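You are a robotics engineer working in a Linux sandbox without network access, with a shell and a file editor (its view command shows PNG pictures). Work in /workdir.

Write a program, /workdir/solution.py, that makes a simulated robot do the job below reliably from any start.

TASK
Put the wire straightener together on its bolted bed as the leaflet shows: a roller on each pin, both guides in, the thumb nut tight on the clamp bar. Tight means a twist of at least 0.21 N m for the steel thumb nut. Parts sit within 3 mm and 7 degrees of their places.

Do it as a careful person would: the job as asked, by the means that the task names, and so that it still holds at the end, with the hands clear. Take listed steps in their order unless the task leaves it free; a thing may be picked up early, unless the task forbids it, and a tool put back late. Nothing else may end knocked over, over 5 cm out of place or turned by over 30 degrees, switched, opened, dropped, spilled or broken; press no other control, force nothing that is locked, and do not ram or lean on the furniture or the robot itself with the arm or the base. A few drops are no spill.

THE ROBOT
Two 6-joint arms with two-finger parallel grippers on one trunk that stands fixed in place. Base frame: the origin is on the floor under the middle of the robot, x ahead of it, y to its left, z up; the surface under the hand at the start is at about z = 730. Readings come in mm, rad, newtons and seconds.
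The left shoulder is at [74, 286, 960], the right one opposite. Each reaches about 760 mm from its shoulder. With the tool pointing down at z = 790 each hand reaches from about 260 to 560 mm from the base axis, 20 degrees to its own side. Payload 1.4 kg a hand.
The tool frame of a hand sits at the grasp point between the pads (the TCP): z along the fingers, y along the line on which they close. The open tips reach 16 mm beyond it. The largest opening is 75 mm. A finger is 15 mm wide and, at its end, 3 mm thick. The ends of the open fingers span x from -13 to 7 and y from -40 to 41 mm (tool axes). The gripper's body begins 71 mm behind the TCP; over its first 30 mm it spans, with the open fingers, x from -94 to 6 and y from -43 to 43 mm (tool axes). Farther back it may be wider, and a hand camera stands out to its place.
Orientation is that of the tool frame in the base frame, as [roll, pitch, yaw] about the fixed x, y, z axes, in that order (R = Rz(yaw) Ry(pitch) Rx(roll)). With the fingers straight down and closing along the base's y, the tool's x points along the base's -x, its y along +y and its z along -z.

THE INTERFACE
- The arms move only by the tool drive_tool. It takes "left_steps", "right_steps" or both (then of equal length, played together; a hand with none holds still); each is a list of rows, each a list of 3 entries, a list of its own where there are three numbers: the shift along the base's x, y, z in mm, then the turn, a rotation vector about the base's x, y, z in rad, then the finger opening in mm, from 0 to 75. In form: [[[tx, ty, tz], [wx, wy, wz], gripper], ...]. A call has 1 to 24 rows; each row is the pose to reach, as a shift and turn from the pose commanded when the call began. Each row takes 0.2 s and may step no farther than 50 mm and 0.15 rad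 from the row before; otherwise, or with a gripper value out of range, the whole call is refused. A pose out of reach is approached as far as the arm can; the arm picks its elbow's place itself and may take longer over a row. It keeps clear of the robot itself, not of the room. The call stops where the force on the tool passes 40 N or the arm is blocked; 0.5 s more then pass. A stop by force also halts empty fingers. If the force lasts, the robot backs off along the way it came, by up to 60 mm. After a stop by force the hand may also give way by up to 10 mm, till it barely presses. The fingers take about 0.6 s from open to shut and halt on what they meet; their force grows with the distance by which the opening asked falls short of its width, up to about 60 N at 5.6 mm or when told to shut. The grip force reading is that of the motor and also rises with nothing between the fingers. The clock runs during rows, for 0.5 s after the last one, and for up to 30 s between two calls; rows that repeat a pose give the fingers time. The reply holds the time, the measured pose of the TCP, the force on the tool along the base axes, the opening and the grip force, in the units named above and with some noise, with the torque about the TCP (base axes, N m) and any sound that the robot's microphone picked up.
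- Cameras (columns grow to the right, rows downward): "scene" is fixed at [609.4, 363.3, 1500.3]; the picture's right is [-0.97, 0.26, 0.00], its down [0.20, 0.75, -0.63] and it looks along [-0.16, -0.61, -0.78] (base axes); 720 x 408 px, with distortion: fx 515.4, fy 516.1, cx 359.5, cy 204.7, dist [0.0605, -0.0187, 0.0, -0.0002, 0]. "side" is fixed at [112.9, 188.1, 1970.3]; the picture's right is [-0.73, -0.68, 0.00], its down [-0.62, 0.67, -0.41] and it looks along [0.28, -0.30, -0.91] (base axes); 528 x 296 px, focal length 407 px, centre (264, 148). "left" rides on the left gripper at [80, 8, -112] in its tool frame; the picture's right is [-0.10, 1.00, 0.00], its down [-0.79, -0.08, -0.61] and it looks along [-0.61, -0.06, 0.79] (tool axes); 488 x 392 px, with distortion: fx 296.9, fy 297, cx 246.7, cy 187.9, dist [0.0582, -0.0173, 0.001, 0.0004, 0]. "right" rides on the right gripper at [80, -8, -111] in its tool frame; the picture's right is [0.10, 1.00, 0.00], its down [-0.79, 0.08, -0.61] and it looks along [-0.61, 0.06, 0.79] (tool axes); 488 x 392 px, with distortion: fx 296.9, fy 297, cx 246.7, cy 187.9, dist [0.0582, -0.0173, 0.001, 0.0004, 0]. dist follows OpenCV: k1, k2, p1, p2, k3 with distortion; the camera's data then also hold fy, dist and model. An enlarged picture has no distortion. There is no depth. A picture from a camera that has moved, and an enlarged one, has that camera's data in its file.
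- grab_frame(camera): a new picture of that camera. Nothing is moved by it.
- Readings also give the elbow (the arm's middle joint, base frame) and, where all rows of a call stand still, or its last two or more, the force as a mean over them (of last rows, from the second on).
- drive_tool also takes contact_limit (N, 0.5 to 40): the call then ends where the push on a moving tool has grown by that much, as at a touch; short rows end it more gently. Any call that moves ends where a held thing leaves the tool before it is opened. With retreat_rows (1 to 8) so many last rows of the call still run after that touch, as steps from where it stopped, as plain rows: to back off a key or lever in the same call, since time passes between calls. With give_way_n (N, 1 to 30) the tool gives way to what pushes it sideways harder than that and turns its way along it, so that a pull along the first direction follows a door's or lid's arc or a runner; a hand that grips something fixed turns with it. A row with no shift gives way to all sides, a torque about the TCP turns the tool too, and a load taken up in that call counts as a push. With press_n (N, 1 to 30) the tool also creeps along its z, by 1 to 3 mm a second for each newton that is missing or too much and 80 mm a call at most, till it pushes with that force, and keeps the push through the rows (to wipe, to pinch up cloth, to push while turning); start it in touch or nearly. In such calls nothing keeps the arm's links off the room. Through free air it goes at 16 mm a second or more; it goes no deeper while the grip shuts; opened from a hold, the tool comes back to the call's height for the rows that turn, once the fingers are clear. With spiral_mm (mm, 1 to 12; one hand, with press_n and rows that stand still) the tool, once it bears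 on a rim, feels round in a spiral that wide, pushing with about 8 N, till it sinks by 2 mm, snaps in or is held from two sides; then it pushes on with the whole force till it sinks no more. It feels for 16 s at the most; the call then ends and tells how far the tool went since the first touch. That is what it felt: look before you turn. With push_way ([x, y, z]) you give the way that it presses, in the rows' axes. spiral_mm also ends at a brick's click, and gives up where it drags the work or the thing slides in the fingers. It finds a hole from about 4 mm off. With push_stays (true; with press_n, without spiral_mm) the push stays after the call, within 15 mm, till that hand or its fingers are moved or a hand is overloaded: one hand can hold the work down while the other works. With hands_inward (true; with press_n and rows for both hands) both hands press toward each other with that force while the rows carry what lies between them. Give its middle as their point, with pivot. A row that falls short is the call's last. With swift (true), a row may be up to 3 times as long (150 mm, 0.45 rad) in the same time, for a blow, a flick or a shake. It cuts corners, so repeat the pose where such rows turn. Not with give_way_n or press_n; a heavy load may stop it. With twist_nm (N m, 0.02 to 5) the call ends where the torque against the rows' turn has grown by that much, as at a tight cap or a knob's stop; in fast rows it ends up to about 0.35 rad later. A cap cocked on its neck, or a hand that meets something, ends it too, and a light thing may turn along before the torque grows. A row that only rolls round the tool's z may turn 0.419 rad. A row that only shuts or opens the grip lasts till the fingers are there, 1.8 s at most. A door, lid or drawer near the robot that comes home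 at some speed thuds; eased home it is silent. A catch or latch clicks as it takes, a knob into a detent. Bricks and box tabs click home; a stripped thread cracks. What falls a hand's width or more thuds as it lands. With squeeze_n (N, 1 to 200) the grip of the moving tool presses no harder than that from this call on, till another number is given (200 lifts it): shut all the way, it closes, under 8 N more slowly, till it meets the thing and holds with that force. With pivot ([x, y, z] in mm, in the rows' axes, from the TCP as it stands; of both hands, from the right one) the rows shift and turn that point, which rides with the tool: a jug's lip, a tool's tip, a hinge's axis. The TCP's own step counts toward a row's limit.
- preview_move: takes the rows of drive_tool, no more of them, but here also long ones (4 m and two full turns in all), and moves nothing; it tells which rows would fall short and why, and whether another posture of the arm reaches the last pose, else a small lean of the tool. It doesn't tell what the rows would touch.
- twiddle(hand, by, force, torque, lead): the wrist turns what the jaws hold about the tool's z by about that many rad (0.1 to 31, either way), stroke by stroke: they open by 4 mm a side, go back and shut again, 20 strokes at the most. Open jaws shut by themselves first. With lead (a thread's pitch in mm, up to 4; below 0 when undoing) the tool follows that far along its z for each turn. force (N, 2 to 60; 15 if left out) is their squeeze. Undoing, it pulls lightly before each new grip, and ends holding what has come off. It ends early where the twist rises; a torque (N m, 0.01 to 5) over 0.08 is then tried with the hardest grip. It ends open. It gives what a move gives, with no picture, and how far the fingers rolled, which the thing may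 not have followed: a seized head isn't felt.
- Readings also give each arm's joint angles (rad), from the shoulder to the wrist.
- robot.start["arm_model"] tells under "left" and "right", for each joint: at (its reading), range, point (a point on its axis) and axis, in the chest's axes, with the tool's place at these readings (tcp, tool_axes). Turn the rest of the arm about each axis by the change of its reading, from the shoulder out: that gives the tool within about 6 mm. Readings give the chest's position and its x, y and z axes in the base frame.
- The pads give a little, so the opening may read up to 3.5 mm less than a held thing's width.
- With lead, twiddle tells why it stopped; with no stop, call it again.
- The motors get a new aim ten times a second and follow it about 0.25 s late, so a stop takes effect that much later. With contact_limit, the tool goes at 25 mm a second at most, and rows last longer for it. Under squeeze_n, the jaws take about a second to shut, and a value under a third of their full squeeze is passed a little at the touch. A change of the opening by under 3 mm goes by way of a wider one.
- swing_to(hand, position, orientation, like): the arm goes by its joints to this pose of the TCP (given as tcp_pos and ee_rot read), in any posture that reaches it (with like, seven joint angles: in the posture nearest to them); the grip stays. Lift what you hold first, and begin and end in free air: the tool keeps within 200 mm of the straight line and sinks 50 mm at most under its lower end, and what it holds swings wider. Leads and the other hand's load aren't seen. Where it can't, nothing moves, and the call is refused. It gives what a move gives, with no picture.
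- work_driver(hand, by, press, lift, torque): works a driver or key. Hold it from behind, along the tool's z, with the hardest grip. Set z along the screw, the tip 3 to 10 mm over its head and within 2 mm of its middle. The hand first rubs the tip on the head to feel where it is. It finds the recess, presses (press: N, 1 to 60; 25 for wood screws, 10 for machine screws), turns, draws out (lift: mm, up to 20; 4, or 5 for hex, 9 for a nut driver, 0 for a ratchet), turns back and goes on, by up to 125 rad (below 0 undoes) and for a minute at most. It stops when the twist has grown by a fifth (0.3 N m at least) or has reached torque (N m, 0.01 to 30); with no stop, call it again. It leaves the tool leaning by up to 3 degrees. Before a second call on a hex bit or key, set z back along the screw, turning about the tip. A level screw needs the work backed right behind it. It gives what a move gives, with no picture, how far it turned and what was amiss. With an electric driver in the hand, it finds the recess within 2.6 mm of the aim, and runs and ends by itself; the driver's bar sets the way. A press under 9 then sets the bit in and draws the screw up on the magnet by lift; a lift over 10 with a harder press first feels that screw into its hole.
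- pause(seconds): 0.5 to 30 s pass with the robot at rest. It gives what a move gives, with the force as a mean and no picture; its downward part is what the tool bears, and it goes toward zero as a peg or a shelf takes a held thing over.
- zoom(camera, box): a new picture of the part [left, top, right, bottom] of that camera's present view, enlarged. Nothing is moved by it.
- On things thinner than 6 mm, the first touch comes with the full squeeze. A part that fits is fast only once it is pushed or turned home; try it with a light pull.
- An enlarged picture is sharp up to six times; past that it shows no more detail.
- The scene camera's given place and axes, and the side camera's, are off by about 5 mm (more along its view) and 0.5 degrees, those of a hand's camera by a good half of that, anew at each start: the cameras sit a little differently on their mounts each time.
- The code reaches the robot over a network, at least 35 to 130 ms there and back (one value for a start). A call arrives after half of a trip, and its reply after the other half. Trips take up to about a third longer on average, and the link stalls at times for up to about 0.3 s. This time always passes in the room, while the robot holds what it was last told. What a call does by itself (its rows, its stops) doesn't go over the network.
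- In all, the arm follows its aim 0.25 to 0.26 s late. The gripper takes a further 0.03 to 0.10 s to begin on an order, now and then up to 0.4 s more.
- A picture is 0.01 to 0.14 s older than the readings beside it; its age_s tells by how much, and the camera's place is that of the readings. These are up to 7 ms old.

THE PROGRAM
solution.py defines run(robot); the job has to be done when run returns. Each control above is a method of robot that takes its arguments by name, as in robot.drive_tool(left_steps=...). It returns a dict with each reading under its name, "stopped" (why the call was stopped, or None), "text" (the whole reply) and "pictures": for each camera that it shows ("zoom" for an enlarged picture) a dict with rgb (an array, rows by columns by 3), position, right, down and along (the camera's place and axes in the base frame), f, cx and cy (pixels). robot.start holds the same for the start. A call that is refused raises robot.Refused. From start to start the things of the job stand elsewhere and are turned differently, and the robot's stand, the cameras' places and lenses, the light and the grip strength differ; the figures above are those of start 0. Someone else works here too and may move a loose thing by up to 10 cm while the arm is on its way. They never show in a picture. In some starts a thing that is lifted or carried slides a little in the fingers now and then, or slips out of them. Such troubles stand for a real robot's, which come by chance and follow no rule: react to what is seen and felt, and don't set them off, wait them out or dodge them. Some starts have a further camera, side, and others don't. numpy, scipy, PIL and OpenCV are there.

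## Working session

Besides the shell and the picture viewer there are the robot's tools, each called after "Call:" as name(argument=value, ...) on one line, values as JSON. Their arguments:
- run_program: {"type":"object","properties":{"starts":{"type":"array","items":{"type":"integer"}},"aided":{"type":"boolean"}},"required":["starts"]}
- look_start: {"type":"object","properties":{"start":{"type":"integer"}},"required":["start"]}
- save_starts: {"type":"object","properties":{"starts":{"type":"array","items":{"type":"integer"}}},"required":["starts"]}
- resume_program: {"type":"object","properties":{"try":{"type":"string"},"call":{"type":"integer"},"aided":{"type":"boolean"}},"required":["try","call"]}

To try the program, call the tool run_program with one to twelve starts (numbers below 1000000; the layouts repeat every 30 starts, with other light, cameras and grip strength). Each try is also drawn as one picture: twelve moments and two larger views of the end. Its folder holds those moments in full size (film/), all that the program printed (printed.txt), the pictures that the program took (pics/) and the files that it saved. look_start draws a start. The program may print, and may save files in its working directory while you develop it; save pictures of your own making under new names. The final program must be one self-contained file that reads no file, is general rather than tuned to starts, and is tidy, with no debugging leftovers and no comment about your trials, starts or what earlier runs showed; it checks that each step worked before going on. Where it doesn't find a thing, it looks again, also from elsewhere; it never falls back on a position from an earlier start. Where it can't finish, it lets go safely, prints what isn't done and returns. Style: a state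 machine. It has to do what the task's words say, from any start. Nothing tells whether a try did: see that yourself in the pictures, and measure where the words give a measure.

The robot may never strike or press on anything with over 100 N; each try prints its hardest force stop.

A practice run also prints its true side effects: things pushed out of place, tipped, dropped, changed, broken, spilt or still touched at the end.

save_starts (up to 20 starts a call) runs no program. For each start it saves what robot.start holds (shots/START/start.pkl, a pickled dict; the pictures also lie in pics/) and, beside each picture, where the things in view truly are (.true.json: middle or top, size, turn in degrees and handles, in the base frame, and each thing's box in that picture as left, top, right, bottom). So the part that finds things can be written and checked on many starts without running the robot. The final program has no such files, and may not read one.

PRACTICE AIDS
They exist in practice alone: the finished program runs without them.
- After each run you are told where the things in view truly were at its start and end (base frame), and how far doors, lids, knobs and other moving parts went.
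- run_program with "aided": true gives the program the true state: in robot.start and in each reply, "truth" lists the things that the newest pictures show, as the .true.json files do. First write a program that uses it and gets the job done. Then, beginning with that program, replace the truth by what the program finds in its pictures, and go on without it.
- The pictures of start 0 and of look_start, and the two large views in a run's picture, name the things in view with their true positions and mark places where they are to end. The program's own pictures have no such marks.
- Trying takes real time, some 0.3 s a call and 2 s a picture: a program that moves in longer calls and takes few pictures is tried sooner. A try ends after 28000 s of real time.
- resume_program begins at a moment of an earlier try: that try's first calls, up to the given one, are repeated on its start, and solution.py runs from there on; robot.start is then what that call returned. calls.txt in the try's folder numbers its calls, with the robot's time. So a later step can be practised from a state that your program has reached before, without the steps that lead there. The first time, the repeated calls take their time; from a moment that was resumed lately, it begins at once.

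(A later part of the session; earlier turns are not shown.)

Call:
run_program(starts=[0,1,4,17], aided=true)

```text
start 0: the program ran to its end; ended at 284 s after 162 calls; force stops 0; side effects: none; picture: runs/015_start0/film.png
truly, at the start (base frame, mm): slide block middle [392.0, -102.0, 738.0], turned -67.0 degrees; axle pin middle [362.0, -192.0, 763.0], turned -91.0 degrees; grooved roller middle [326.0, 96.0, 737.0], turned -173.0 degrees; axle pin middle [400.0, -193.0, 763.0], turned -91.0 degrees; grooved roller middle [299.0, -147.0, 737.0], turned 178.0 degrees; axle pin middle [438.0, -193.0, 763.0], turned -91.0 degrees; grooved roller middle [429.0, -295.0, 737.0], turned 151.0 degrees; axle pin middle [476.0, -194.0, 763.0], turned -91.0 degrees; grooved roller middle [316.0, -381.0, 737.0], turned -77.0 degrees; axle pin middle [514.0, -195.0, 763.0], turned -91.0 degrees; grooved roller middle [450.0, -358.0, 737.0], turned -98.0 degrees; wire guide middle [249.0, -284.0, 748.0], turned 70.0 degrees; wire guide middle [595.0, 54.0, 748.0], turned -50.0 degrees; clamp bar middle [593.0, -180.0, 736.0], turned -46.0 degrees; steel thumb nut middle [603.0, -267.0, 737.0], turned 159.0 degrees; pin rack middle [438.0, -193.0, 743.0], turned -91.0 degrees
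truly, at the end (base frame, mm): slide block middle [524.0, -20.0, 756.0], turned -90.0 degrees; axle pin middle [362.0, -192.0, 763.0], turned -91.0 degrees; grooved roller middle [326.0, 96.0, 737.0], turned -173.0 degrees; axle pin middle [400.0, -193.0, 763.0], turned -91.0 degrees; grooved roller middle [299.0, -147.0, 737.0], turned 178.0 degrees; axle pin middle [438.0, -193.0, 763.0], turned -91.0 degrees; grooved roller middle [429.0, -295.0, 737.0], turned 151.0 degrees; axle pin middle [476.0, -194.0, 763.0], turned -91.0 degrees; grooved roller middle [316.0, -381.0, 737.0], turned -77.0 degrees; axle pin middle [514.0, -195.0, 763.0], turned -91.0 degrees; grooved roller middle [450.0, -358.0, 737.0], turned -98.0 degrees; wire guide middle [249.0, -284.0, 748.0], turned 70.0 degrees; wire guide middle [595.0, 54.0, 748.0], turned -50.0 degrees; clamp bar middle [558.0, -20.0, 774.0], turned -134.0 degrees; steel thumb nut middle [831.0, 311.0, 745.0], turned 58.0 degrees; copper reel middle [390.0, 295.0, 740.0], turned -90.0 degrees
Setback: the slide block does not sit right
Setback: the clamp bar does not sit right
Setback: the thumb nut does not sit right

start 1: the program ran to its end; ended at 141 s after 94 calls; force stops 0; side effects: none; picture: runs/015_start1/film.png
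truly, at the start (base frame, mm): slide block middle [475.0, 188.0, 738.0], turned -25.0 degrees; axle pin middle [321.0, -178.0, 763.0], turned -94.0 degrees; grooved roller middle [332.0, -396.0, 737.0], turned -77.0 degrees; axle pin middle [359.0, -181.0, 763.0], turned -94.0 degrees; grooved roller middle [225.0, -59.0, 737.0], turned 154.0 degrees; axle pin middle [397.0, -184.0, 763.0], turned -94.0 degrees; grooved roller middle [580.0, -390.0, 737.0], turned 23.0 degrees; axle pin middle [434.0, -186.0, 763.0], turned -94.0 degrees; grooved roller middle [452.0, -342.0, 737.0], turned 112.0 degrees; axle pin middle [472.0, -189.0, 763.0], turned -94.0 degrees; grooved roller middle [354.0, -258.0, 737.0], turned 135.0 degrees; wire guide middle [545.0, -327.0, 748.0], turned 50.0 degrees; wire guide middle [351.0, 116.0, 748.0], turned -140.0 degrees; clamp bar middle [572.0, -20.0, 736.0], turned 113.0 degrees; steel thumb nut middle [556.0, -193.0, 737.0], turned 117.0 degrees; pin rack middle [397.0, -184.0, 743.0], turned -94.0 degrees
truly, at the end (base frame, mm): slide block middle [472.0, -20.0, 752.0], turned -90.0 degrees; axle pin middle [321.0, -178.0, 763.0], turned -94.0 degrees; grooved roller middle [332.0, -396.0, 737.0], turned -77.0 degrees; axle pin middle [359.0, -181.0, 763.0], turned -94.0 degrees; grooved roller middle [225.0, -59.0, 737.0], turned 154.0 degrees; axle pin middle [397.0, -184.0, 763.0], turned -94.0 degrees; grooved roller middle [580.0, -390.0, 737.0], turned 23.0 degrees; axle pin middle [434.0, -186.0, 763.0], turned -94.0 degrees; grooved roller middle [452.0, -342.0, 737.0], turned 112.0 degrees; axle pin middle [472.0, -189.0, 763.0], turned -94.0 degrees; grooved roller middle [354.0, -258.0, 737.0], turned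 135.0 degrees; wire guide middle [545.0, -327.0, 748.0], turned 50.0 degrees; wire guide middle [351.0, 116.0, 748.0], turned -140.0 degrees; clamp bar middle [508.0, -20.0, 765.0], turned 89.0 degrees; steel thumb nut middle [538.0, -243.0, 737.0], turned 116.0 degrees; brown reel box right front ear middle [275.0, 413.0, 731.0], turned to -0.0 degrees (shut 90.0, open 0.0)
truly, parts that move: brown reel box right front ear turns from 90 (shut) to 0 (open) degrees: -0 at the start, -0 to -0 on the way, -0 at the end
Setback: no slide block is in sight and in reach
Setback: the slide block does not sit right
Setback: the clamp bar does not sit right
Setback: the thumb nut has moved

start 4: the program ran to its end; ended at 198 s after 120 calls; force stops 0; side effects: none; picture: runs/015_start4/film.png
truly, at the start (base frame, mm): slide block middle [407.0, 108.0, 738.0], turned 15.0 degrees; axle pin middle [403.0, -234.0, 763.0], turned -90.0 degrees; grooved roller middle [342.0, -182.0, 737.0], turned 84.0 degrees; axle pin middle [441.0, -234.0, 763.0], turned -90.0 degrees; grooved roller middle [361.0, -322.0, 737.0], turned -6.0 degrees; axle pin middle [479.0, -234.0, 763.0], turned -90.0 degrees; grooved roller middle [320.0, -460.0, 737.0], turned 103.0 degrees; axle pin middle [517.0, -234.0, 763.0], turned -90.0 degrees; grooved roller middle [505.0, -435.0, 737.0], turned 124.0 degrees; axle pin middle [555.0, -235.0, 763.0], turned -90.0 degrees; grooved roller middle [542.0, -324.0, 737.0], turned -121.0 degrees; wire guide middle [531.0, 133.0, 748.0], turned -103.0 degrees; wire guide middle [368.0, -380.0, 748.0], turned 149.0 degrees; clamp bar middle [344.0, -33.0, 736.0], turned -95.0 degrees; steel thumb nut middle [621.0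, -323.0, 737.0], turned 172.0 degrees; pin rack middle [479.0, -234.0, 743.0], turned -90.0 degrees
truly, at the end (base frame, mm): slide block middle [523.0, -70.0, 748.0], turned -90.0 degrees; axle pin middle [403.0, -234.0, 763.0], turned -90.0 degrees; grooved roller middle [342.0, -182.0, 737.0], turned 84.0 degrees; axle pin middle [441.0, -234.0, 763.0], turned -90.0 degrees; grooved roller middle [361.0, -322.0, 737.0], turned -6.0 degrees; axle pin middle [479.0, -234.0, 763.0], turned -90.0 degrees; grooved roller middle [320.0, -460.0, 737.0], turned 103.0 degrees; axle pin middle [517.0, -234.0, 763.0], turned -90.0 degrees; grooved roller middle [505.0, -435.0, 737.0], turned 124.0 degrees; axle pin middle [555.0, -235.0, 763.0], turned -90.0 degrees; grooved roller middle [542.0, -324.0, 737.0], turned -121.0 degrees; wire guide middle [531.0, 133.0, 748.0], turned -103.0 degrees; wire guide middle [368.0, -380.0, 748.0], turned 149.0 degrees; clamp bar middle [558.0, -70.0, 766.0], turned -91.0 degrees; steel thumb nut middle [609.0, -7.0, 737.0], turned 141.0 degrees; brown reel box inner wall middle [268.0, 480.0, 731.0], turned to -0.0 degrees (shut 90.0, open 0.0)
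truly, parts that move: brown reel box inner wall turns from 90 (shut) to 0 (open) degrees: -0 at the start, -0 to -0 on the way, -0 at the end; brown reel box wall top turns from 90 (shut) to 0 (open) degrees: -0 at the start, -0 to -0 on the way, -0 at the end
Setback: the clamp bar does not sit right
Setback: the thumb nut does not sit right

start 17: the program ran to its end; ended at 198 s after 126 calls; force stops 0; side effects: none; picture: runs/015_start17/film.png
truly, at the start (base frame, mm): slide block middle [334.0, 85.0, 738.0], turned -49.0 degrees; axle pin middle [362.0, -217.0, 763.0], turned -111.0 degrees; grooved roller middle [286.0, -200.0, 737.0], turned 5.0 degrees; axle pin middle [397.0, -231.0, 763.0], turned -111.0 degrees; grooved roller middle [615.0, -171.0, 737.0], turned -59.0 degrees; axle pin middle [433.0, -244.0, 763.0], turned -111.0 degrees; grooved roller middle [672.0, -317.0, 737.0], turned -105.0 degrees; axle pin middle [468.0, -258.0, 763.0], turned -111.0 degrees; grooved roller middle [240.0, -320.0, 737.0], turned 34.0 degrees; axle pin middle [504.0, -272.0, 763.0], turned -111.0 degrees; grooved roller middle [479.0, -429.0, 737.0], turned -82.0 degrees; wire guide middle [363.0, -70.0, 748.0], turned -88.0 degrees; wire guide middle [400.0, -47.0, 748.0], turned 125.0 degrees; clamp bar middle [339.0, -411.0, 736.0], turned 112.0 degrees; steel thumb nut middle [320.0, -110.0, 737.0], turned 19.0 degrees; pin rack middle [433.0, -244.0, 743.0], turned -111.0 degrees
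truly, at the end (base frame, mm): slide block middle [522.0, -69.0, 752.0], turned -90.0 degrees; axle pin middle [362.0, -217.0, 763.0], turned -111.0 degrees; grooved roller middle [286.0, -200.0, 737.0], turned 5.0 degrees; axle pin middle [397.0, -231.0, 763.0], turned -111.0 degrees; grooved roller middle [615.0, -171.0, 737.0], turned -59.0 degrees; axle pin middle [433.0, -244.0, 763.0], turned -111.0 degrees; grooved roller middle [672.0, -317.0, 737.0], turned -105.0 degrees; axle pin middle [468.0, -258.0, 763.0], turned -111.0 degrees; grooved roller middle [240.0, -320.0, 737.0], turned 34.0 degrees; axle pin middle [504.0, -272.0, 763.0], turned -111.0 degrees; grooved roller middle [479.0, -429.0, 737.0], turned -82.0 degrees; wire guide middle [363.0, -70.0, 748.0], turned -88.0 degrees; wire guide middle [400.0, -47.0, 748.0], turned 125.0 degrees; clamp bar middle [558.0, -70.0, 765.0], turned 90.0 degrees; steel thumb nut middle [482.0, 210.0, 744.0], turned 137.0 degrees; brown reel box right front ear middle [325.0, 363.0, 731.0], turned to -0.0 degrees (shut 90.0, open 0.0)
truly, parts that move: brown reel box right front ear turns from 90 (shut) to 0 (open) degrees: -0 at the start, -0 to -0 on the way, -0 at the end
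Setback: the slide block does not sit right
Setback: the clamp bar does not sit right
Setback: the thumb nut does not sit right
```

```bash
cd /workdir; ls; wc -l src/*.py; cat src/p1_geometry.py src/p2_things.py
```

```text
dev
pics
runs
shots
solution.py
src
start0
  102 src/debug.py
   21 src/lib.py
  197 src/p1_geometry.py
  158 src/p2_things.py
  203 src/p3_vision.py
  214 src/p4_finding.py
  260 src/p5_arm.py
  199 src/p6_planning.py
  373 src/p7_job.py
   26 src/rec.py
 1753 total
"""Puts the wire straightener together on its bolted bed.

All places are kept in the bed's frame: origin under the middle of the plate, x toward the
stud, y to the left, z up from the table; lengths are in mm and angles in rad. The scene camera
finds the bed and the parts. Each arm is calibrated against the bed with its own camera, which
then guides every grasp and every fit. A state machine works through the leaflet's steps.
"""
import copy
import enum
import itertools
from dataclasses import dataclass, field

import cv2
import numpy as np
from scipy.ndimage import maximum_filter
from scipy.optimize import least_squares
from scipy.spatial import ConvexHull
from scipy.spatial.transform import Rotation

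DEG = np.pi / 180
X, Y, Z = np.eye(3)
inv, norm = np.linalg.inv, np.linalg.norm


# ---------------------------------------------------------------------------- rigid motions

def pose_of(rotation=None, position=(0, 0, 0)):
    pose = np.eye(4)
    if rotation is not None:
        pose[:3, :3] = rotation
    pose[:3, 3] = position
    return pose


def shift(*position):
    return pose_of(None, np.hstack(position))


def about(axis, angles):
    """Turns about a unit axis through the origin, one 4 x 4 matrix for each angle."""
    angles = np.asarray(angles, float)[..., None, None]
    cross = np.zeros((4, 4))
    cross[:3, :3] = np.cross(np.eye(3), axis)
    return np.eye(4) + np.sin(angles) * cross + (1 - np.cos(angles)) * (cross @ cross)


def apply(pose, points):
    return np.asarray(points, float) @ pose[:3, :3].T + pose[:3, 3]


def motion(twist, pivot=(0, 0, 0)):
    """The motion that shifts the pivot by twist[:3] and turns about it by twist[3:]."""
    rotation = Rotation.from_rotvec(twist[3:]).as_matrix()
    return pose_of(rotation, pivot - rotation @ pivot + twist[:3])


def twist_of(move, pivot=(0, 0, 0)):
    return np.r_[apply(move, pivot) - pivot, Rotation.from_matrix(move[:3, :3]).as_rotvec()]


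def between(start, end):
    """Shift and rotation vector that take one pose to another."""
    return twist_of(end @ inv(start), start[:3, 3])


def yaw_of(pose):
    return np.arctan2(pose[1, 0], pose[0, 0])


def wrap(angle, period=2 * np.pi):
    return (angle + period / 2) % period - period / 2


def spread(xy, z, tilt, yaw):
    """How far a pose may be off, as six standard deviations (angles given in degrees)."""
    return np.array([xy, xy, z, tilt * DEG, tilt * DEG, yaw * DEG])


# ---------------------------------------------------------------------------- shapes

class Solid:
    """A convex body, by its corners and its face planes."""

    def __init__(self, corners, planes=None):
        self.corners = np.asarray(corners, float)
        if planes is None:
            planes = np.unique(ConvexHull(self.corners).equations.round(5), axis=0)
        self.planes = planes

    def moved(self, pose):
        return Solid(apply(pose, self.corners), self.planes @ inv(pose))

    def distance(self, points):
        return (points @ self.planes[:, :3].T + self.planes[:, 3]).max(-1)

    def skin(self, step):
        """Points about one step apart all over the surface."""
        found = []
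        for triangle in self.corners[ConvexHull(self.corners).simplices]:
            n = int(np.ceil(norm(triangle - triangle[[1, 2, 0]], axis=1).max() / step * 2))
            shares = [(i, j, n - i - j) for i in range(n + 1) for j in range(n + 1 - i)]
            found.append(np.array(shares) / n @ triangle)
        kept = list(self.corners)
        for point in np.vstack(found):
            if norm(np.array(kept) - point, axis=1).min() > step * 0.85:
                kept.append(point)
        return np.array(kept)


def cuboid(xs, ys, zs):
    return Solid(list(itertools.product(xs, ys, zs)))


def polygon(radius, sides, x=0, y=0):
    angles = (np.arange(sides) + 0.5) * 2 * np.pi / sides
    return np.c_[x + radius * np.cos(angles), y + radius * np.sin(angles)]


def prism(outline, zs):
    return Solid([(x, y, z) for x, y in outline for z in zs])


def hidden(eye, points, solids, slack=0.12):
    """Which of the points lie behind or inside one of the solids, seen from the eye."""
    if not solids or not len(points):
        return np.zeros(len(points), bool)
    planes = np.vstack([solid.planes for solid in solids])
    starts = np.cumsum([0] + [len(solid.planes) for solid in solids[:-1]])
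    here = points @ planes[:, :3].T + planes[:, 3] + slack
    change = planes[:, :3] @ eye + planes[:, 3] + slack - here
    crossing = -here / np.where(abs(change) < 1e-9, 1e-9, change)
    enter = np.maximum.reduceat(np.where(change <= -1e-9, crossing, 0), starts, axis=1)
    leave = np.minimum.reduceat(np.where(change > -1e-9, crossing, 1), starts, axis=1)
    return (leave > np.maximum(enter, 0)).any(1)


class Shape:
    """The edges and the solids of a rigid thing, in its own frame."""

    def __init__(self, step):
        self.step = step
        self.samples = np.empty((0, 6))     # point and tangent
        self.rounds = []                    # cylinders, whose outline depends on the eye
        self.solids = []

    def sampled(self, start, end):
        start, way = np.array(start, float), np.subtract(end, start)
        n = max(2, round(norm(way) / self.step))
        shares = (np.arange(n)[:, None] + 0.5) / n
        return np.c_[start + shares * way, np.tile(way / norm(way), (n, 1))]

    def line(self, *corners):
        for start, end in zip(corners, corners[1:]):
            self.samples = np.vstack([self.samples, self.sampled(start, end)])

    def loop(self, outline, z):
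        self.line(*[(x, y, z) for x, y in [*outline, outline[0]]])

    def ring(self, x, y, z, radius, pose=np.eye(4), density=1.5):
        ways = polygon(1, round(density * 2 * np.pi * radius / self.step))
        points = np.c_[(x, y) + radius * ways, np.full(len(ways), z)]
        tangents = np.c_[-ways[:, 1], ways[:, 0], np.zeros(len(ways))]
        rows = np.c_[apply(pose, points), tangents @ pose[:3, :3].T]
        self.samples = np.vstack([self.samples, rows])

    def prism(self, outline, low, high):
        self.loop(outline, low)
        self.loop(outline, high)
        for x, y in outline:
            self.line((x, y, low), (x, y, high))
        self.solids.append(prism(outline, (low, high)))

    def box(self, xs, ys, zs):
        self.prism([(xs[0], ys[0]), (xs[1], ys[0]), (xs[1], ys[1]), (xs[0], ys[1])], *zs)

    def cylinder(self, x, y, low, high, radius, chamfer=0.0):
        self.rounds.append((x, y, low + chamfer, high - chamfer, radius))
        levels = [(low, radius - chamfer), (low + chamfer, radius),
                  (high - chamfer, radius), (high, radius - chamfer)]
        for z, r in sorted(set(levels)):
            self.ring(x, y, z, r, density=1)
        self.solids.append(Solid([(*p, z) for z, r in levels for p in polygon(r, 24, x, y)]))

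    def edges(self, eye):
        """The edge samples that the thing itself does not hide from the eye."""
        rows = [self.samples]
        for x, y, low, high, radius in self.rounds:
            toward = np.arctan2(eye[1] - y, eye[0] - x)
            half = np.arccos(radius / max(radius, np.hypot(eye[0] - x, eye[1] - y)))
            for angle in (toward - half, toward + half):
                foot = (x + radius * np.cos(angle), y + radius * np.sin(angle))
                rows.append(self.sampled((*foot, low), (*foot, high)))
        rows = np.vstack(rows)
        return rows[~hidden(eye, rows[:, :3], self.solids)]

    def placed(self, pose):
        return [solid.moved(pose) for solid in self.solids]


# ---------------------------------------------------------------------------- the things

TABLE_HEIGHT = 730
PLATE_TOP, RAIL_TOP, STUD_TOP, PIN_TOP = 10, 26, 52, 52
RAIL_HOLES = [(-36.5, y) for y in (0, -52, 52)]
BLOCK_HOLES = [(x, -10) for x in (-26, 26)]
SOCKETS = [(-21.5, y) for y in (-99, 99)]
STUD = (38, 0)
RACK_HOLES = [(0, y) for y in (-76, -38, 0, 38, 76)]


def bed_shape():
    bed, foot = Shape(2), PLATE_TOP + 0.2
    corners = np.array([(-1, -1), (1, -1), (1, 1), (-1, 1)])
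    bed.loop(corners * (64.5, 114.6), 9.45)
    bed.loop(corners * (64.9, 114.8), 0.9)
    bed.solids.append(prism(corners * (64.5, 114.6), (0.9, 9.45)))
    bed.box((-56, -20), (-78, 78), (foot, RAIL_TOP))
    bed.box((25.7, 63.7), (-15.2, 15.2), (foot, 25.4))
    for x, y in RAIL_HOLES:
        bed.ring(x, y, RAIL_TOP, 5.1, density=2)
    for side in (-1, 1):
        bed.box((55.2, 63.7), (11.7 * side, 15.3 * side), (25.4, 32.6))
        bed.box((-17.8, 24.7), (45.75 * side, 51.2 * side), (foot, 17.55))
        for x in (-52, 49.9):
            bed.prism(polygon(7, 6)[:, ::-1] + (x, 100 * side), foot, 13.6)
    for x, y in SOCKETS:
        bed.prism((x, y) + corners * (11.1, 8.1), foot, 25.7)
        bed.loop((x, y) + corners * (8.33, 5.32), 25.7)
    bed.cylinder(*STUD, 22, STUD_TOP, 3.82, 0.8)
    return bed


def slab_shape(size, holes, radius, step):
    slab = Shape(step)
    half = np.array(size) / 2
    slab.box(*np.c_[-half, half])
    for (x, y), z in itertools.product(holes, (-half[2], half[2])):
        slab.ring(x, y, z, radius, density=2)
    return slab


def guide_shape():
    guide = slab_shape((10, 16, 36), [], 0, 0.8)
    for x in (-5, 5):
        guide.ring(0, 0, 0, 2.2, shift(x, 0, 5) @ about(Y, np.pi / 2))
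    return guide


def nut_shape():
    nut = Shape(1)
    nut.cylinder(0, 0, -7.5, 7.5, 15)
    for z in (-7.5, 7.5):
        nut.ring(0, 0, z, 4)
    return nut


def roller_shape():
    roller = Shape(1)
    roller.cylinder(0, 0, -7, 7, 16)
    for z in (-7, 7):
        roller.ring(0, 0, z, 5.3)
    return roller


def pin_shape():
    pin = Shape(0.7)
    pin.cylinder(0, 0, -21, 21, 5, 1.2)
    return pin


def rack_shape():
    rack = Shape(3)
    rack.box((-24, 24), (-100, 100), (-13, -1))
    rack.box((-18, 18), (-98, 98), (-1, 13))
    return rack


def reel_shape():
    reel = Shape(2)
    reel.cylinder(0, 0, -10, 10, 25)
    return reel


@dataclass(eq=False)
class Kind:
    """A kind of thing. Its frame lies in its middle, with z up when it stands."""
    name: str
    count: int
    shape: Shape
    size: tuple
    colour: str
    turns: int = 1              # how many turns about z leave it the same; 0 for a round thing
    bite: float = 0             # how far below its top the fingertips grip it

    @property
    def height(self):
        return self.size[2]


BED = bed_shape()
BLOCK = Kind("slide block", 1, slab_shape((90, 44, 16), BLOCK_HOLES, 5.3, 1.5),
             (90, 44, 16), "yellow", 1, 5.5)
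BAR = Kind("clamp bar", 1, slab_shape((22, 50, 12), [(0, 0)], 4.6, 1), (22, 50, 12), "red", 2, 8.5)
NUT = Kind("thumb nut", 1, nut_shape(), (30, 30, 15), "grey", 0, 11)
PIN = Kind("pin", 5, pin_shape(), (10, 10, 42), "grey", 0, 14)
ROLLER = Kind("roller", 5, roller_shape(), (32, 32, 14), "black", 0, 10.5)
GUIDE = Kind("guide", 2, guide_shape(), (10, 16, 36), "yellow", 2, 14)
RACK = Kind("pin rack", 1, rack_shape(), (48, 200, 26), "yellow", 2)
REEL = Kind("reel", 2, reel_shape(), (50, 50, 20), "bright", 0)


@dataclass(eq=False)
class Thing:
    kind: Kind
    pose: np.ndarray
    score: float = 1.0

    @property
    def at(self):
        return self.pose[:3, 3]

    def solids(self):
        return self.kind.shape.placed(self.pose)


# The hand, in its tool frame. A finger is given by levels along z: its back edge (x), and how
# far its inner and its outer face lie from the plane in which the two fingers meet.
FINGER_FRONT = 6.9
FINGER_LEVELS = [(17.2, -4.4, 0, 1.63), (-12.45, -27.6, 0.24, 7.1), (-30, -44.8, 1.85, 14.4),
                 (-52, -68, 3, 24.5), (-71, -92, 3, 24.5)]
FINGER = [Solid([(x, y, z) for z, back, *ys in pair for x in (FINGER_FRONT, back) for y in ys])
          for pair in zip(FINGER_LEVELS, FINGER_LEVELS[1:])]
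HAND_BODY = [cuboid((-94, 12), (-50, 50), (-90, -68)),
             prism(polygon(32, 8, -44, 0), (-200, -90))]
CAMERA_BODY = [cuboid((-14, 86), (-13, 13), (-128, -114)),
               cuboid((-12, 12), (-20, 20), (-22, 2)).moved(shift(80, 0, -112) @ about(Y, -0.66))]


def hand_solids(opening):
    fingers = [Solid(solid.corners * (1, side, 1) + (0, side * opening / 2, 0))
               for solid in FINGER for side in (-1, 1)]
    return fingers + HAND_BODY


def finger_outline(opening):
    """The edges of the fingers that stand out against what lies beyond them."""
    outline = Shape(1)
    for side in (-1, 1):
        half = side * opening / 2
        front = [(FINGER_FRONT, half + side * outer, z) for z, _, _, outer in FINGER_LEVELS[:3]]
        back = [(x, half + side * inner, z) for z, x, inner, _ in FINGER_LEVELS[:3]]
        outline.line(*front)
        outline.line(*back)
        outline.line(front[0], back[0])
    return outline
```

```bash
cd /workdir; cat src/p3_vision.py src/p4_finding.py
```

```text
# ---------------------------------------------------------------------------- pictures

class View:
    """A picture with its camera's pose, and the solids that may stand in its way."""

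    def __init__(self, picture):
        self.rgb = picture["rgb"]
        self.size = np.array(self.rgb.shape[1::-1])
        self.focal = np.array([picture["f"], picture.get("fy", picture["f"])])
        self.centre = np.array([picture["cx"], picture["cy"]])
        self.lens = picture.get("dist", (0, 0))[:2]
        axes = np.transpose([picture[name] for name in ("right", "down", "along")])
        self.read_pose = pose_of(Rotation.from_matrix(axes).as_matrix(), picture["position"])
        self.pose = self.read_pose
        self.screens = []
        self.table = np.ones(3)
        self.soft = softened(self.rgb)

    def excerpt(self, point, radius, scale):
        """The part of the picture round a point, at no more than so many pixels to the mm."""
        part = copy.copy(self)
        factor = min(1, scale / self.scale(point))
        half = int(radius * self.scale(point) * factor) + 4
        corner = self.project(point) * factor - half
        smooth = cv2.GaussianBlur(self.rgb, (0, 0), max(0.1, 0.45 / factor - 0.3))
        part.rgb = cv2.warpAffine(smooth, np.c_[np.eye(2) * factor, -corner], (2 * half, 2 * half),
                                  borderMode=cv2.BORDER_REPLICATE)
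        part.size, part.soft = np.array([2 * half, 2 * half]), softened(part.rgb)
        part.focal, part.centre = self.focal * factor, self.centre * factor - corner
        return part

    def seen_from(self, frame):
        """The same view, with its places given in another frame."""
        other = copy.copy(self)
        other.pose = inv(frame) @ self.pose
        other.screens = [solid.moved(inv(frame)) for solid in self.screens]
        return other

    @property
    def eye(self):
        return self.pose[:3, 3]

    def bulge(self, flat):
        square = np.minimum((flat ** 2).sum(-1, keepdims=True), 2)
        return 1 + square * (self.lens[0] + square * self.lens[1])

    def project(self, points):
        local = apply(inv(self.pose), points)
        flat = local[..., :2] / np.maximum(local[..., 2:], 1)
        return self.centre + self.focal * flat * self.bulge(flat)

    def ground(self, pixels, height=0):
        """Where the rays of these pixels come down to a height."""
        bent = (np.asarray(pixels) - self.centre) / self.focal
        flat = bent / self.bulge(bent / self.bulge(bent))
        rays = flat @ self.pose[:3, :2].T + self.pose[:3, 2]
        return self.eye + rays * (height - self.eye[2]) / np.minimum(rays[..., 2:], -1e-3)

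    def inside(self, pixels, rim=3):
        return ((pixels > rim) & (pixels < self.size - 1 - rim)).all(-1)

    def scale(self, point):
        """Pixels to the millimetre at a point."""
        return self.focal[0] / max(10, (point - self.eye) @ self.pose[:3, 2])

    def box_round(self, points, most=6):
        """The box for an enlarged picture that shows all of these points."""
        pixels = self.project(points)
        low, high = pixels.min(0), pixels.max(0)
        half = self.size / 2 * np.clip(((high - low) / self.size).max(), 1 / most, 1)
        middle = np.clip((low + high) / 2, half, self.size - half)
        return [int(round(value)) for value in (*(middle - half), *(middle + half))]

    def outline(self, shape, pose, most=500):
        """A shape's visible edge points, their pixels and normals, and the share that shows."""
        rows = shape.edges(apply(inv(pose), self.eye))
        rows = rows[::max(1, len(rows) // most)]
        points = apply(pose, rows[:, :3])
        pixels = self.project(points)
        ways = self.project(points + 0.1 * rows[:, 3:] @ pose[:3, :3].T) - pixels
        normals = np.c_[-ways[:, 1], ways[:, 0]] / (norm(ways, axis=1, keepdims=True) + 1e-9)
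        seen = self.inside(pixels)
        seen[seen] = ~hidden(self.eye, points[seen], self.screens)
        return points[seen], pixels[seen], normals[seen], seen.mean()

    def edges_near(self, pixels, normals, reach):
        """Offsets along each normal at which the picture changes most, and how clearly."""
        offsets = np.arange(-reach - 1, reach + 1.01, 0.5)
        across = pixels[:, None] + offsets[:, None] * normals[:, None]
        along = np.c_[-normals[:, 1], normals[:, 0]][:, None]
        lines = [sample(self.soft, across + step * along, cv2.INTER_CUBIC) for step in (-1.5, 0, 1.5)]
        profile = sum(lines) / 3
        change = norm(profile[:, 2:] - profile[:, :-2], axis=2) / np.sqrt(3)
        askew = norm(lines[2] - lines[0], axis=2)[:, 2:-2] / np.sqrt(3) / 3
        before, here, after = change[:, :-2], change[:, 1:-1], change[:, 2:]
        fine = np.clip((before - after) / np.minimum(before - 2 * here + after, -1e-9), -1, 1)
        peak = np.where((here >= before) & (here > after), here, 0) ** 2
        clarity = peak / (peak + 0.012 ** 2) / (1 + (askew / (0.35 * here + 1e-6)) ** 4)
        return offsets[2:-2] + fine / 4, clarity

    def edge_maps(self, blur):
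        """For eight directions, how much more the picture changes that way than the others."""
        dx, dy = (cv2.Sobel(self.soft, -1, *order) for order in ((1, 0), (0, 1)))
        maps = np.array([np.minimum(norm(dx * np.cos(a) + dy * np.sin(a), axis=2), 0.35)
                         for a in np.arange(8) * np.pi / 8], "f4")
        return np.array([cv2.GaussianBlur(m, (0, 0), blur) for m in maps - maps.mean(0)])


def softened(rgb):
    return cv2.GaussianBlur(np.sqrt(rgb.astype("f4") / 255), (0, 0), 0.8)


def sample(image, pixels, how=cv2.INTER_LINEAR):
    pixels = np.asarray(pixels, "f4")
    return cv2.remap(image, pixels[..., 0], pixels[..., 1], how, borderMode=cv2.BORDER_REPLICATE)


@dataclass
class Fit:
    pose: np.ndarray
    support: float = 0.0        # the share of the visible edges that the picture bears out
    shown: float = 0.0          # the share of the edges that are in sight
    doubt: np.ndarray = field(default_factory=lambda: np.full(6, np.inf))


def fit(view, shape, guess, doubt, widths=(3, 2, 1.4, 1, 0.7), start=None, pivot=None):
    """Draws a shape's edges onto those of the picture. The pose is held to the guess as firmly
    as the doubt (about the pivot) asks, and the search narrows through the widths (pixels)."""
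    pose = guess if start is None else start
    anchor = guess[:3, 3] if pivot is None else pivot
    result = Fit(pose)
    for width in widths:
        points, pixels, normals, shown = view.outline(shape, pose)
        if len(points) < 12:
            return Fit(pose)
        offsets, clarity = view.edges_near(pixels, normals, np.ceil(3 * width))
        pivot = apply(pose @ inv(guess), anchor)
        local = apply(inv(view.pose), points)
        pull = np.c_[normals, -(normals * local[:, :2]).sum(1) / local[:, 2]]
        pull = (pull * view.focal[0] / local[:, 2:]) @ view.pose[:3, :3].T
        slopes = np.c_[pull, np.cross(points - pivot, pull)]
        strayed, step = twist_of(pose @ inv(guess), anchor), np.zeros(6)
        for _ in range(4):
            misses = (slopes @ step)[:, None] - offsets
            shares = clarity * np.exp(-0.5 * (misses / width) ** 2)
            total = shares.sum(1)
            trust = total / (total + 0.15)
            weights = trust * min(1, 80 / len(points)) / max(0.7, width / 2) ** 2
            miss = (shares * misses).sum(1) / (total + 1e-9)
            stiffness = slopes.T @ (slopes * weights[:, None]) + np.diag(doubt ** -2.0)
            step -= np.linalg.solve(stiffness,
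                                    slopes.T @ (weights * miss) + (strayed + step) / doubt ** 2)
        pose = motion(step, pivot) @ pose
        result = Fit(pose, trust.mean(), shown, np.sqrt(np.diag(inv(stiffness))))
    return result


def slide_scores(view, maps, shape, pose, reach):
    """How well a shape's edges match when the picture of it slides by up to reach pixels."""
    _, pixels, normals, _ = view.outline(shape, pose, 200)
    sectors = np.round(np.arctan2(normals[:, 1], normals[:, 0]) / np.pi * 8).astype(int) % 8
    scores = np.zeros((2 * reach + 1, 2 * reach + 1), "f4")
    for (u, v), sector in zip(pixels.round().astype(int), sectors):
        scores += maps[sector, v:v + 2 * reach + 1, u:u + 2 * reach + 1]
    return scores / max(20, len(pixels))


def best_slides(view, maps, shape, poses, reach, count):
    """The best few distinct matches, as (score, pose, slide in pixels), among sliding poses."""
    maps = np.pad(maps, ((0, 0), (reach, reach), (reach, reach)))
    found = []
    for pose in poses:
        scores = slide_scores(view, maps, shape, pose, reach)
        rows, columns = np.nonzero(scores == maximum_filter(scores, 9))
        for i in np.argsort(-scores[rows, columns])[:count]:
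            found.append((scores[rows[i], columns[i]], pose, np.array([columns[i], rows[i]]) - reach))
    kept = []
    for score, pose, slide in sorted(found, key=lambda match: -match[0]):
        if len(kept) < count and not any(
                norm(slide - near) < 4 and norm(between(pose, like)[3:]) < 14 * DEG
                for _, like, near in kept):
            kept.append((score, pose, slide))
    return kept


def find_camera(view, doubt, wide=False):
    """Corrects the view's pose by the edges of the bed, if they bear it out; gives the fit."""
    starts = [np.eye(4)]
    if wide:
        sight = -view.eye
        poses = [motion(np.r_[sight * farther, sight / norm(sight) * roll * DEG])
                 for roll in range(-6, 7, 2) for farther in (-0.04, 0, 0.04)]
        for _, pose, slide in best_slides(view, view.edge_maps(2), BED, poses, 55, 2):
            starts.append(shift(view.pose[:3, :2] @ slide / view.scale(np.zeros(3))) @ pose)
    blur = max(3.0, view.scale(np.zeros(3)) * min(doubt[0], 1.2))
    widths = [*np.geomspace(blur, 2, 3), 1.4, 1, 0.7]
    best = max((fit(view, BED, np.eye(4), doubt, widths, start, view.eye) for start in starts),
               key=lambda found: found.support)
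    if best.support > 0.5:
        view.pose = inv(best.pose) @ view.pose
    return best


# ---------------------------------------------------------------------------- finding things

def grid(xs, ys, step, height=0):
    """Points of a level grid, with x along the first index."""
    x, y = np.meshgrid(np.arange(*xs, step), np.arange(*ys, step), indexing="ij")
    return np.stack([x, y, np.full(x.shape, height)], -1).astype(float)


def ramp(values, low, high):
    return np.clip((values - low) / (high - low), 0, 1)


def likeness(colour, rgb, table):
    """How much, from 0 to 1, pixels look like a colour, taking the table for a middle grey."""
    red, green, blue = np.moveaxis(np.log((rgb + 6.0) / (table + 6.0)), -1, 0)
    light, warmth = (red + green + blue) / 3, red - blue
    tint = np.hypot(red - green, green - blue)
    if colour == "table":
        return ramp(tint, 0.16, 0.08) * ramp(light, -0.85, -0.65)
    if colour == "green":
        return ramp(green - (red + blue) / 2, 0.08, 0.16) * ramp(green - red, 0.05, 0.15)
    if colour == "black":
        return ramp(light, -0.2, -0.7) * ramp(tint, 0.5, 0.3)
    if colour == "grey":
        return ramp(tint, 0.45, 0.25) * ramp(light, -1.1, -0.7)
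    if colour == "red":
        return ramp(red - green, 0.25, 0.45) * ramp(red - 2 * green + blue, 0.05, 0.3)
    if colour == "yellow":
        return ramp(warmth, 0.12, 0.3) * ramp(green - blue, 0.08, 0.2)
    return ramp(tint, 0.12, 0.25)


def find_bed(view):
    """The bed's pose in the frame that the view's pose is given in, by its colour and edges."""
    step = 4
    points = grid((100, 900), (-600, 600), step, TABLE_HEIGHT + 14)
    pixels = view.project(points)
    colours, seen = sample(view.rgb, pixels), view.inside(pixels)
    near = seen & (norm(points[..., :2] - (450, 0), axis=-1) < 300)
    green = (likeness("green", colours, np.median(colours[near], 0)) * seen).astype("f4")
    cells, best = grid((-160, 161), (-160, 161), step), (-np.inf,)
    for yaw in np.arange(0, 180, 4) * DEG:
        beyond = (abs(apply(about(Z, -yaw), cells)[..., :2]) - (65, 115)).max(-1)
        match = cv2.filter2D(green, -1, (beyond < 0) - 1.5 * ((beyond > 8) & (beyond < 22)))
        if match.max() > best[0]:
            best = match.max(), points[np.unravel_index(match.argmax(), match.shape)], yaw
    _, centre, yaw = best
    poses = [shift(centre[:2], TABLE_HEIGHT) @ about(Z, yaw + (half + nudge) * DEG)
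             for half in (0, 180) for nudge in (-4, -2, 0, 2, 4)]
    fits = [fit(view, BED, slid(view, pose, slide), spread(10, 6, 0.5, 3), (2, 1.4, 1, 0.7))
            for _, pose, slide in best_slides(view, view.edge_maps(1), BED, poses, 12, 4)]
    return max(fits, key=lambda found: found.support)


def slid(view, pose, slide):
    """The pose, moved over the table so that its picture slides by so many pixels."""
    centre = pose[:3, 3]
    return shift(view.ground(view.project(centre) + slide, centre[2]) - centre) @ pose


def tile_boxes(view, points):
    """Overlapping boxes for enlarged pictures that together show these points in detail."""
    pixels = view.project(points)
    pixels = pixels[view.inside(pixels)]
    size = view.size / np.clip(1.3 / view.scale(np.zeros(3)), 2, 4)
    low, high = pixels.min(0), np.maximum(pixels.max(0) - size, pixels.min(0))
    overlap = 60 * view.scale(np.zeros(3))
    counts = np.ceil((high - low) / (size - overlap)).astype(int) + 1
    corners = itertools.product(*[np.linspace(*ends) for ends in zip(low, high, counts)])
    corners = [np.minimum(corner, view.size - size) for corner in corners]
    return [[int(value) for value in (*corner, *(corner + size))] for corner in corners
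            if (abs(pixels - corner - size / 2) < size / 2 - overlap / 3).all(1).any()]


def table_colour(view, things=()):
    """The colour of the bare table in a picture."""
    pixels = grid((4, view.size[0] - 4), (4, view.size[1] - 4), 12)[..., :2].reshape(-1, 2)
    points = view.ground(pixels)
    bare = (abs(points[:, :2] - (-70, -40)) < (235, 350)).all(1)
    solids = [BED.solids[0], *view.screens, *[s for thing in things for s in thing.solids()]]
    bare[bare] = ~hidden(view.eye, points[bare] + 0.5 * Z, solids)
    colours = sample(cv2.blur(view.rgb, (3, 3)), pixels[None, bare | (bare.sum() < 20)])[0]
    colours = colours.astype(float)
    hues = np.log(colours[:, [0, 2]] + 6) - np.log(colours[:, 1:2] + 6)
    plain = norm(hues, axis=1) < 0.35
    common = np.median(hues[plain | ~plain.any()], 0)
    apart = norm(hues - common, axis=1)
    return np.median(colours[apart <= np.quantile(apart, 0.4)], 0)


def colours_of(view, kind, pose):
    """Colours that a picture has inside a thing's outline, and just outside it."""
    corners = view.project(np.vstack([solid.corners for solid in kind.shape.placed(pose)]))
    hull = cv2.convexHull(corners.astype("f4"))[:, 0]
    rim = np.vstack([hull + share * (np.roll(hull, 1, 0) - hull) for share in (0, 0.33, 0.67)])
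    middle = view.project(pose[:3, 3])
    outward = (rim - middle) / norm(rim - middle, axis=1, keepdims=True)
    for pixels in (np.vstack([middle + part * (rim - middle) for part in (0.4, 0.6, 0.8)]),
                   rim + outward * (2 + 4 * view.scale(pose[:3, 3]))):
        seen = view.inside(pixels) & ~hidden(view.eye, view.ground(pixels, pose[2, 3]), view.screens)
        yield sample(view.rgb, pixels[None])[0, seen] if seen.any() else view.table[None]


def colour_match(view, kind, pose):
    """How well a thing's colour fills its outline, less how much it spills beyond it."""
    within, beyond = (likeness(kind.colour, colours, view.table).mean()
                      for colours in colours_of(view, kind, pose))
    if kind.colour == "grey":
        return within
    return min(1, within * (2 if kind.colour == "black" else 1)) - 0.6 * beyond


def standing(kind, x, y, yaw=0.0):
    return shift(x, y, kind.height / 2) @ about(Z, yaw)


def rated(view, kind, found):
    """A fit as a thing, scored by its edges and its colour."""
    score = found.support * ramp(colour_match(view, kind, found.pose), -0.2, 0.7)
    return Thing(kind, found.pose, score * ramp(found.shown, 0.2, 0.7))


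def locate(view, kind, poses, radius, doubt, tries=4):
    """The best match for a thing within a radius of any of these poses, which share a place."""
    centre, extent = poses[0][:3, 3], norm(kind.size) / 2
    coarse = view.excerpt(centre, extent + radius, min(1.5, 32 / extent))
    reach = int(radius * coarse.scale(centre)) + 2
    blur = max(2, 1.5 * view.scale(centre) / coarse.scale(centre))
    widths = (*np.geomspace(blur, 1.4, 3), 1, 0.7)
    matches = best_slides(coarse, coarse.edge_maps(1.2), kind.shape, poses, reach, tries)
    found = [rated(view, kind, fit(view, kind.shape, slid(coarse, pose, slide), doubt, widths))
             for _, pose, slide in matches]
    return max(found, key=lambda thing: thing.score)


def roller_or_nut(view, thing):
    """Tells the two discs apart, by their bores and by how dark their sides are."""
    roller, nut = (fit(view, kind.shape, thing.pose, spread(5, 1, 0.2, 5)) for kind in (ROLLER, NUT))
    within, _ = colours_of(view, ROLLER, roller.pose)
    light = np.quantile(np.log((within + 6.0) / (view.table + 6.0)).mean(1), 0.15)
    if (roller.support - nut.support + 0.06) / 0.04 - (light + 1.05) / 0.3 > 0:
        return rated(view, ROLLER, roller)
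    return rated(view, NUT, nut)


def any_yaw(kind, x, y):
    yaws = np.arange(0, 360 / kind.turns, 6) * DEG if kind.turns else [0]
    return [standing(kind, x, y, yaw) for yaw in yaws]


def likely_places(view, kind, free, count):
    """Places where a picture has a patch of about this kind's size and colour."""
    step = 2
    points = grid(*WORK_AREA, step, kind.height * 0.6)
    pixels = view.project(points)
    seen = view.inside(pixels)
    image = likeness(kind.colour, view.rgb, view.table)
    if kind.colour == "grey":
        slope = np.hypot(*[cv2.Sobel(view.soft.mean(2), -1, *way) for way in ((1, 0), (0, 1))])
        image = image * ramp(slope, 0.04, 0.2)
    patch = sample(image.astype("f4"), pixels) * seen
    width = np.sqrt(kind.size[0] * kind.size[1]) / 2.5 / step
    patch = cv2.GaussianBlur(patch, (0, 0), width) - cv2.GaussianBlur(patch, (0, 0), 2.2 * width)
    peaks = (patch == maximum_filter(patch, int(3 * width))) & (patch > 0.04) & seen
    places = points[peaks][np.argsort(-patch[peaks])]
    return places[free(places)][:count]


WORK_AREA = ((-330, 250), (-470, 400))


def off_bed(points):
    return (abs(points[:, :2]) > (62, 112)).any(1)


def detect(view, kinds):
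    """All things of these kinds that seem to stand on the table in a picture."""
    found = []
    for kind in kinds:
        for x, y, _ in likely_places(view, kind, off_bed, kind.count + 3):
            radius = 8 + max(kind.size) / 5
            thing = locate(view, kind, any_yaw(kind, x, y), radius, spread(5, 0.7, 0.2, 15))
            found.append(roller_or_nut(view, thing) if kind in (ROLLER, NUT) else thing)
    return found


def overlap(one, other):
    """Whether two things would take up the same piece of table."""
    return any(solid.distance(np.array([*b.at[:2], 3])) < min(b.kind.size[:2]) / 2 - 4
               for a, b in ((one, other), (other, one)) for solid in a.solids())


def sift(found, least):
    """The best of the finds, as many as there are of each kind and none on top of another."""
    kept = []
    for thing in sorted(found, key=lambda t: -t.score):
        enough = sum(other.kind is thing.kind for other in kept) >= thing.kind.count
        if thing.score > least and not enough and not any(overlap(thing, other) for other in kept):
            kept.append(thing)
    return kept


def table_edges(view):
    """The x of the table's near edge and the y of its right edge, where the wall stands."""
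    step = 3
    points = grid((-450, 120), (-600, 200), step)
    pixels = view.project(points)
    bare = (likeness("table", sample(view.rgb, pixels), view.table) - 0.45) * view.inside(pixels)
    xs, ys = points[:, 0, 0], points[0, :, 1]
    near = xs[np.cumsum(bare[::-1, ys > -330].mean(1))[::-1].argmax()]
    right = ys[np.cumsum(bare[xs > -230, ::-1].mean(0))[::-1].argmax()]
    return min(near, -150), min(right, -250)
```

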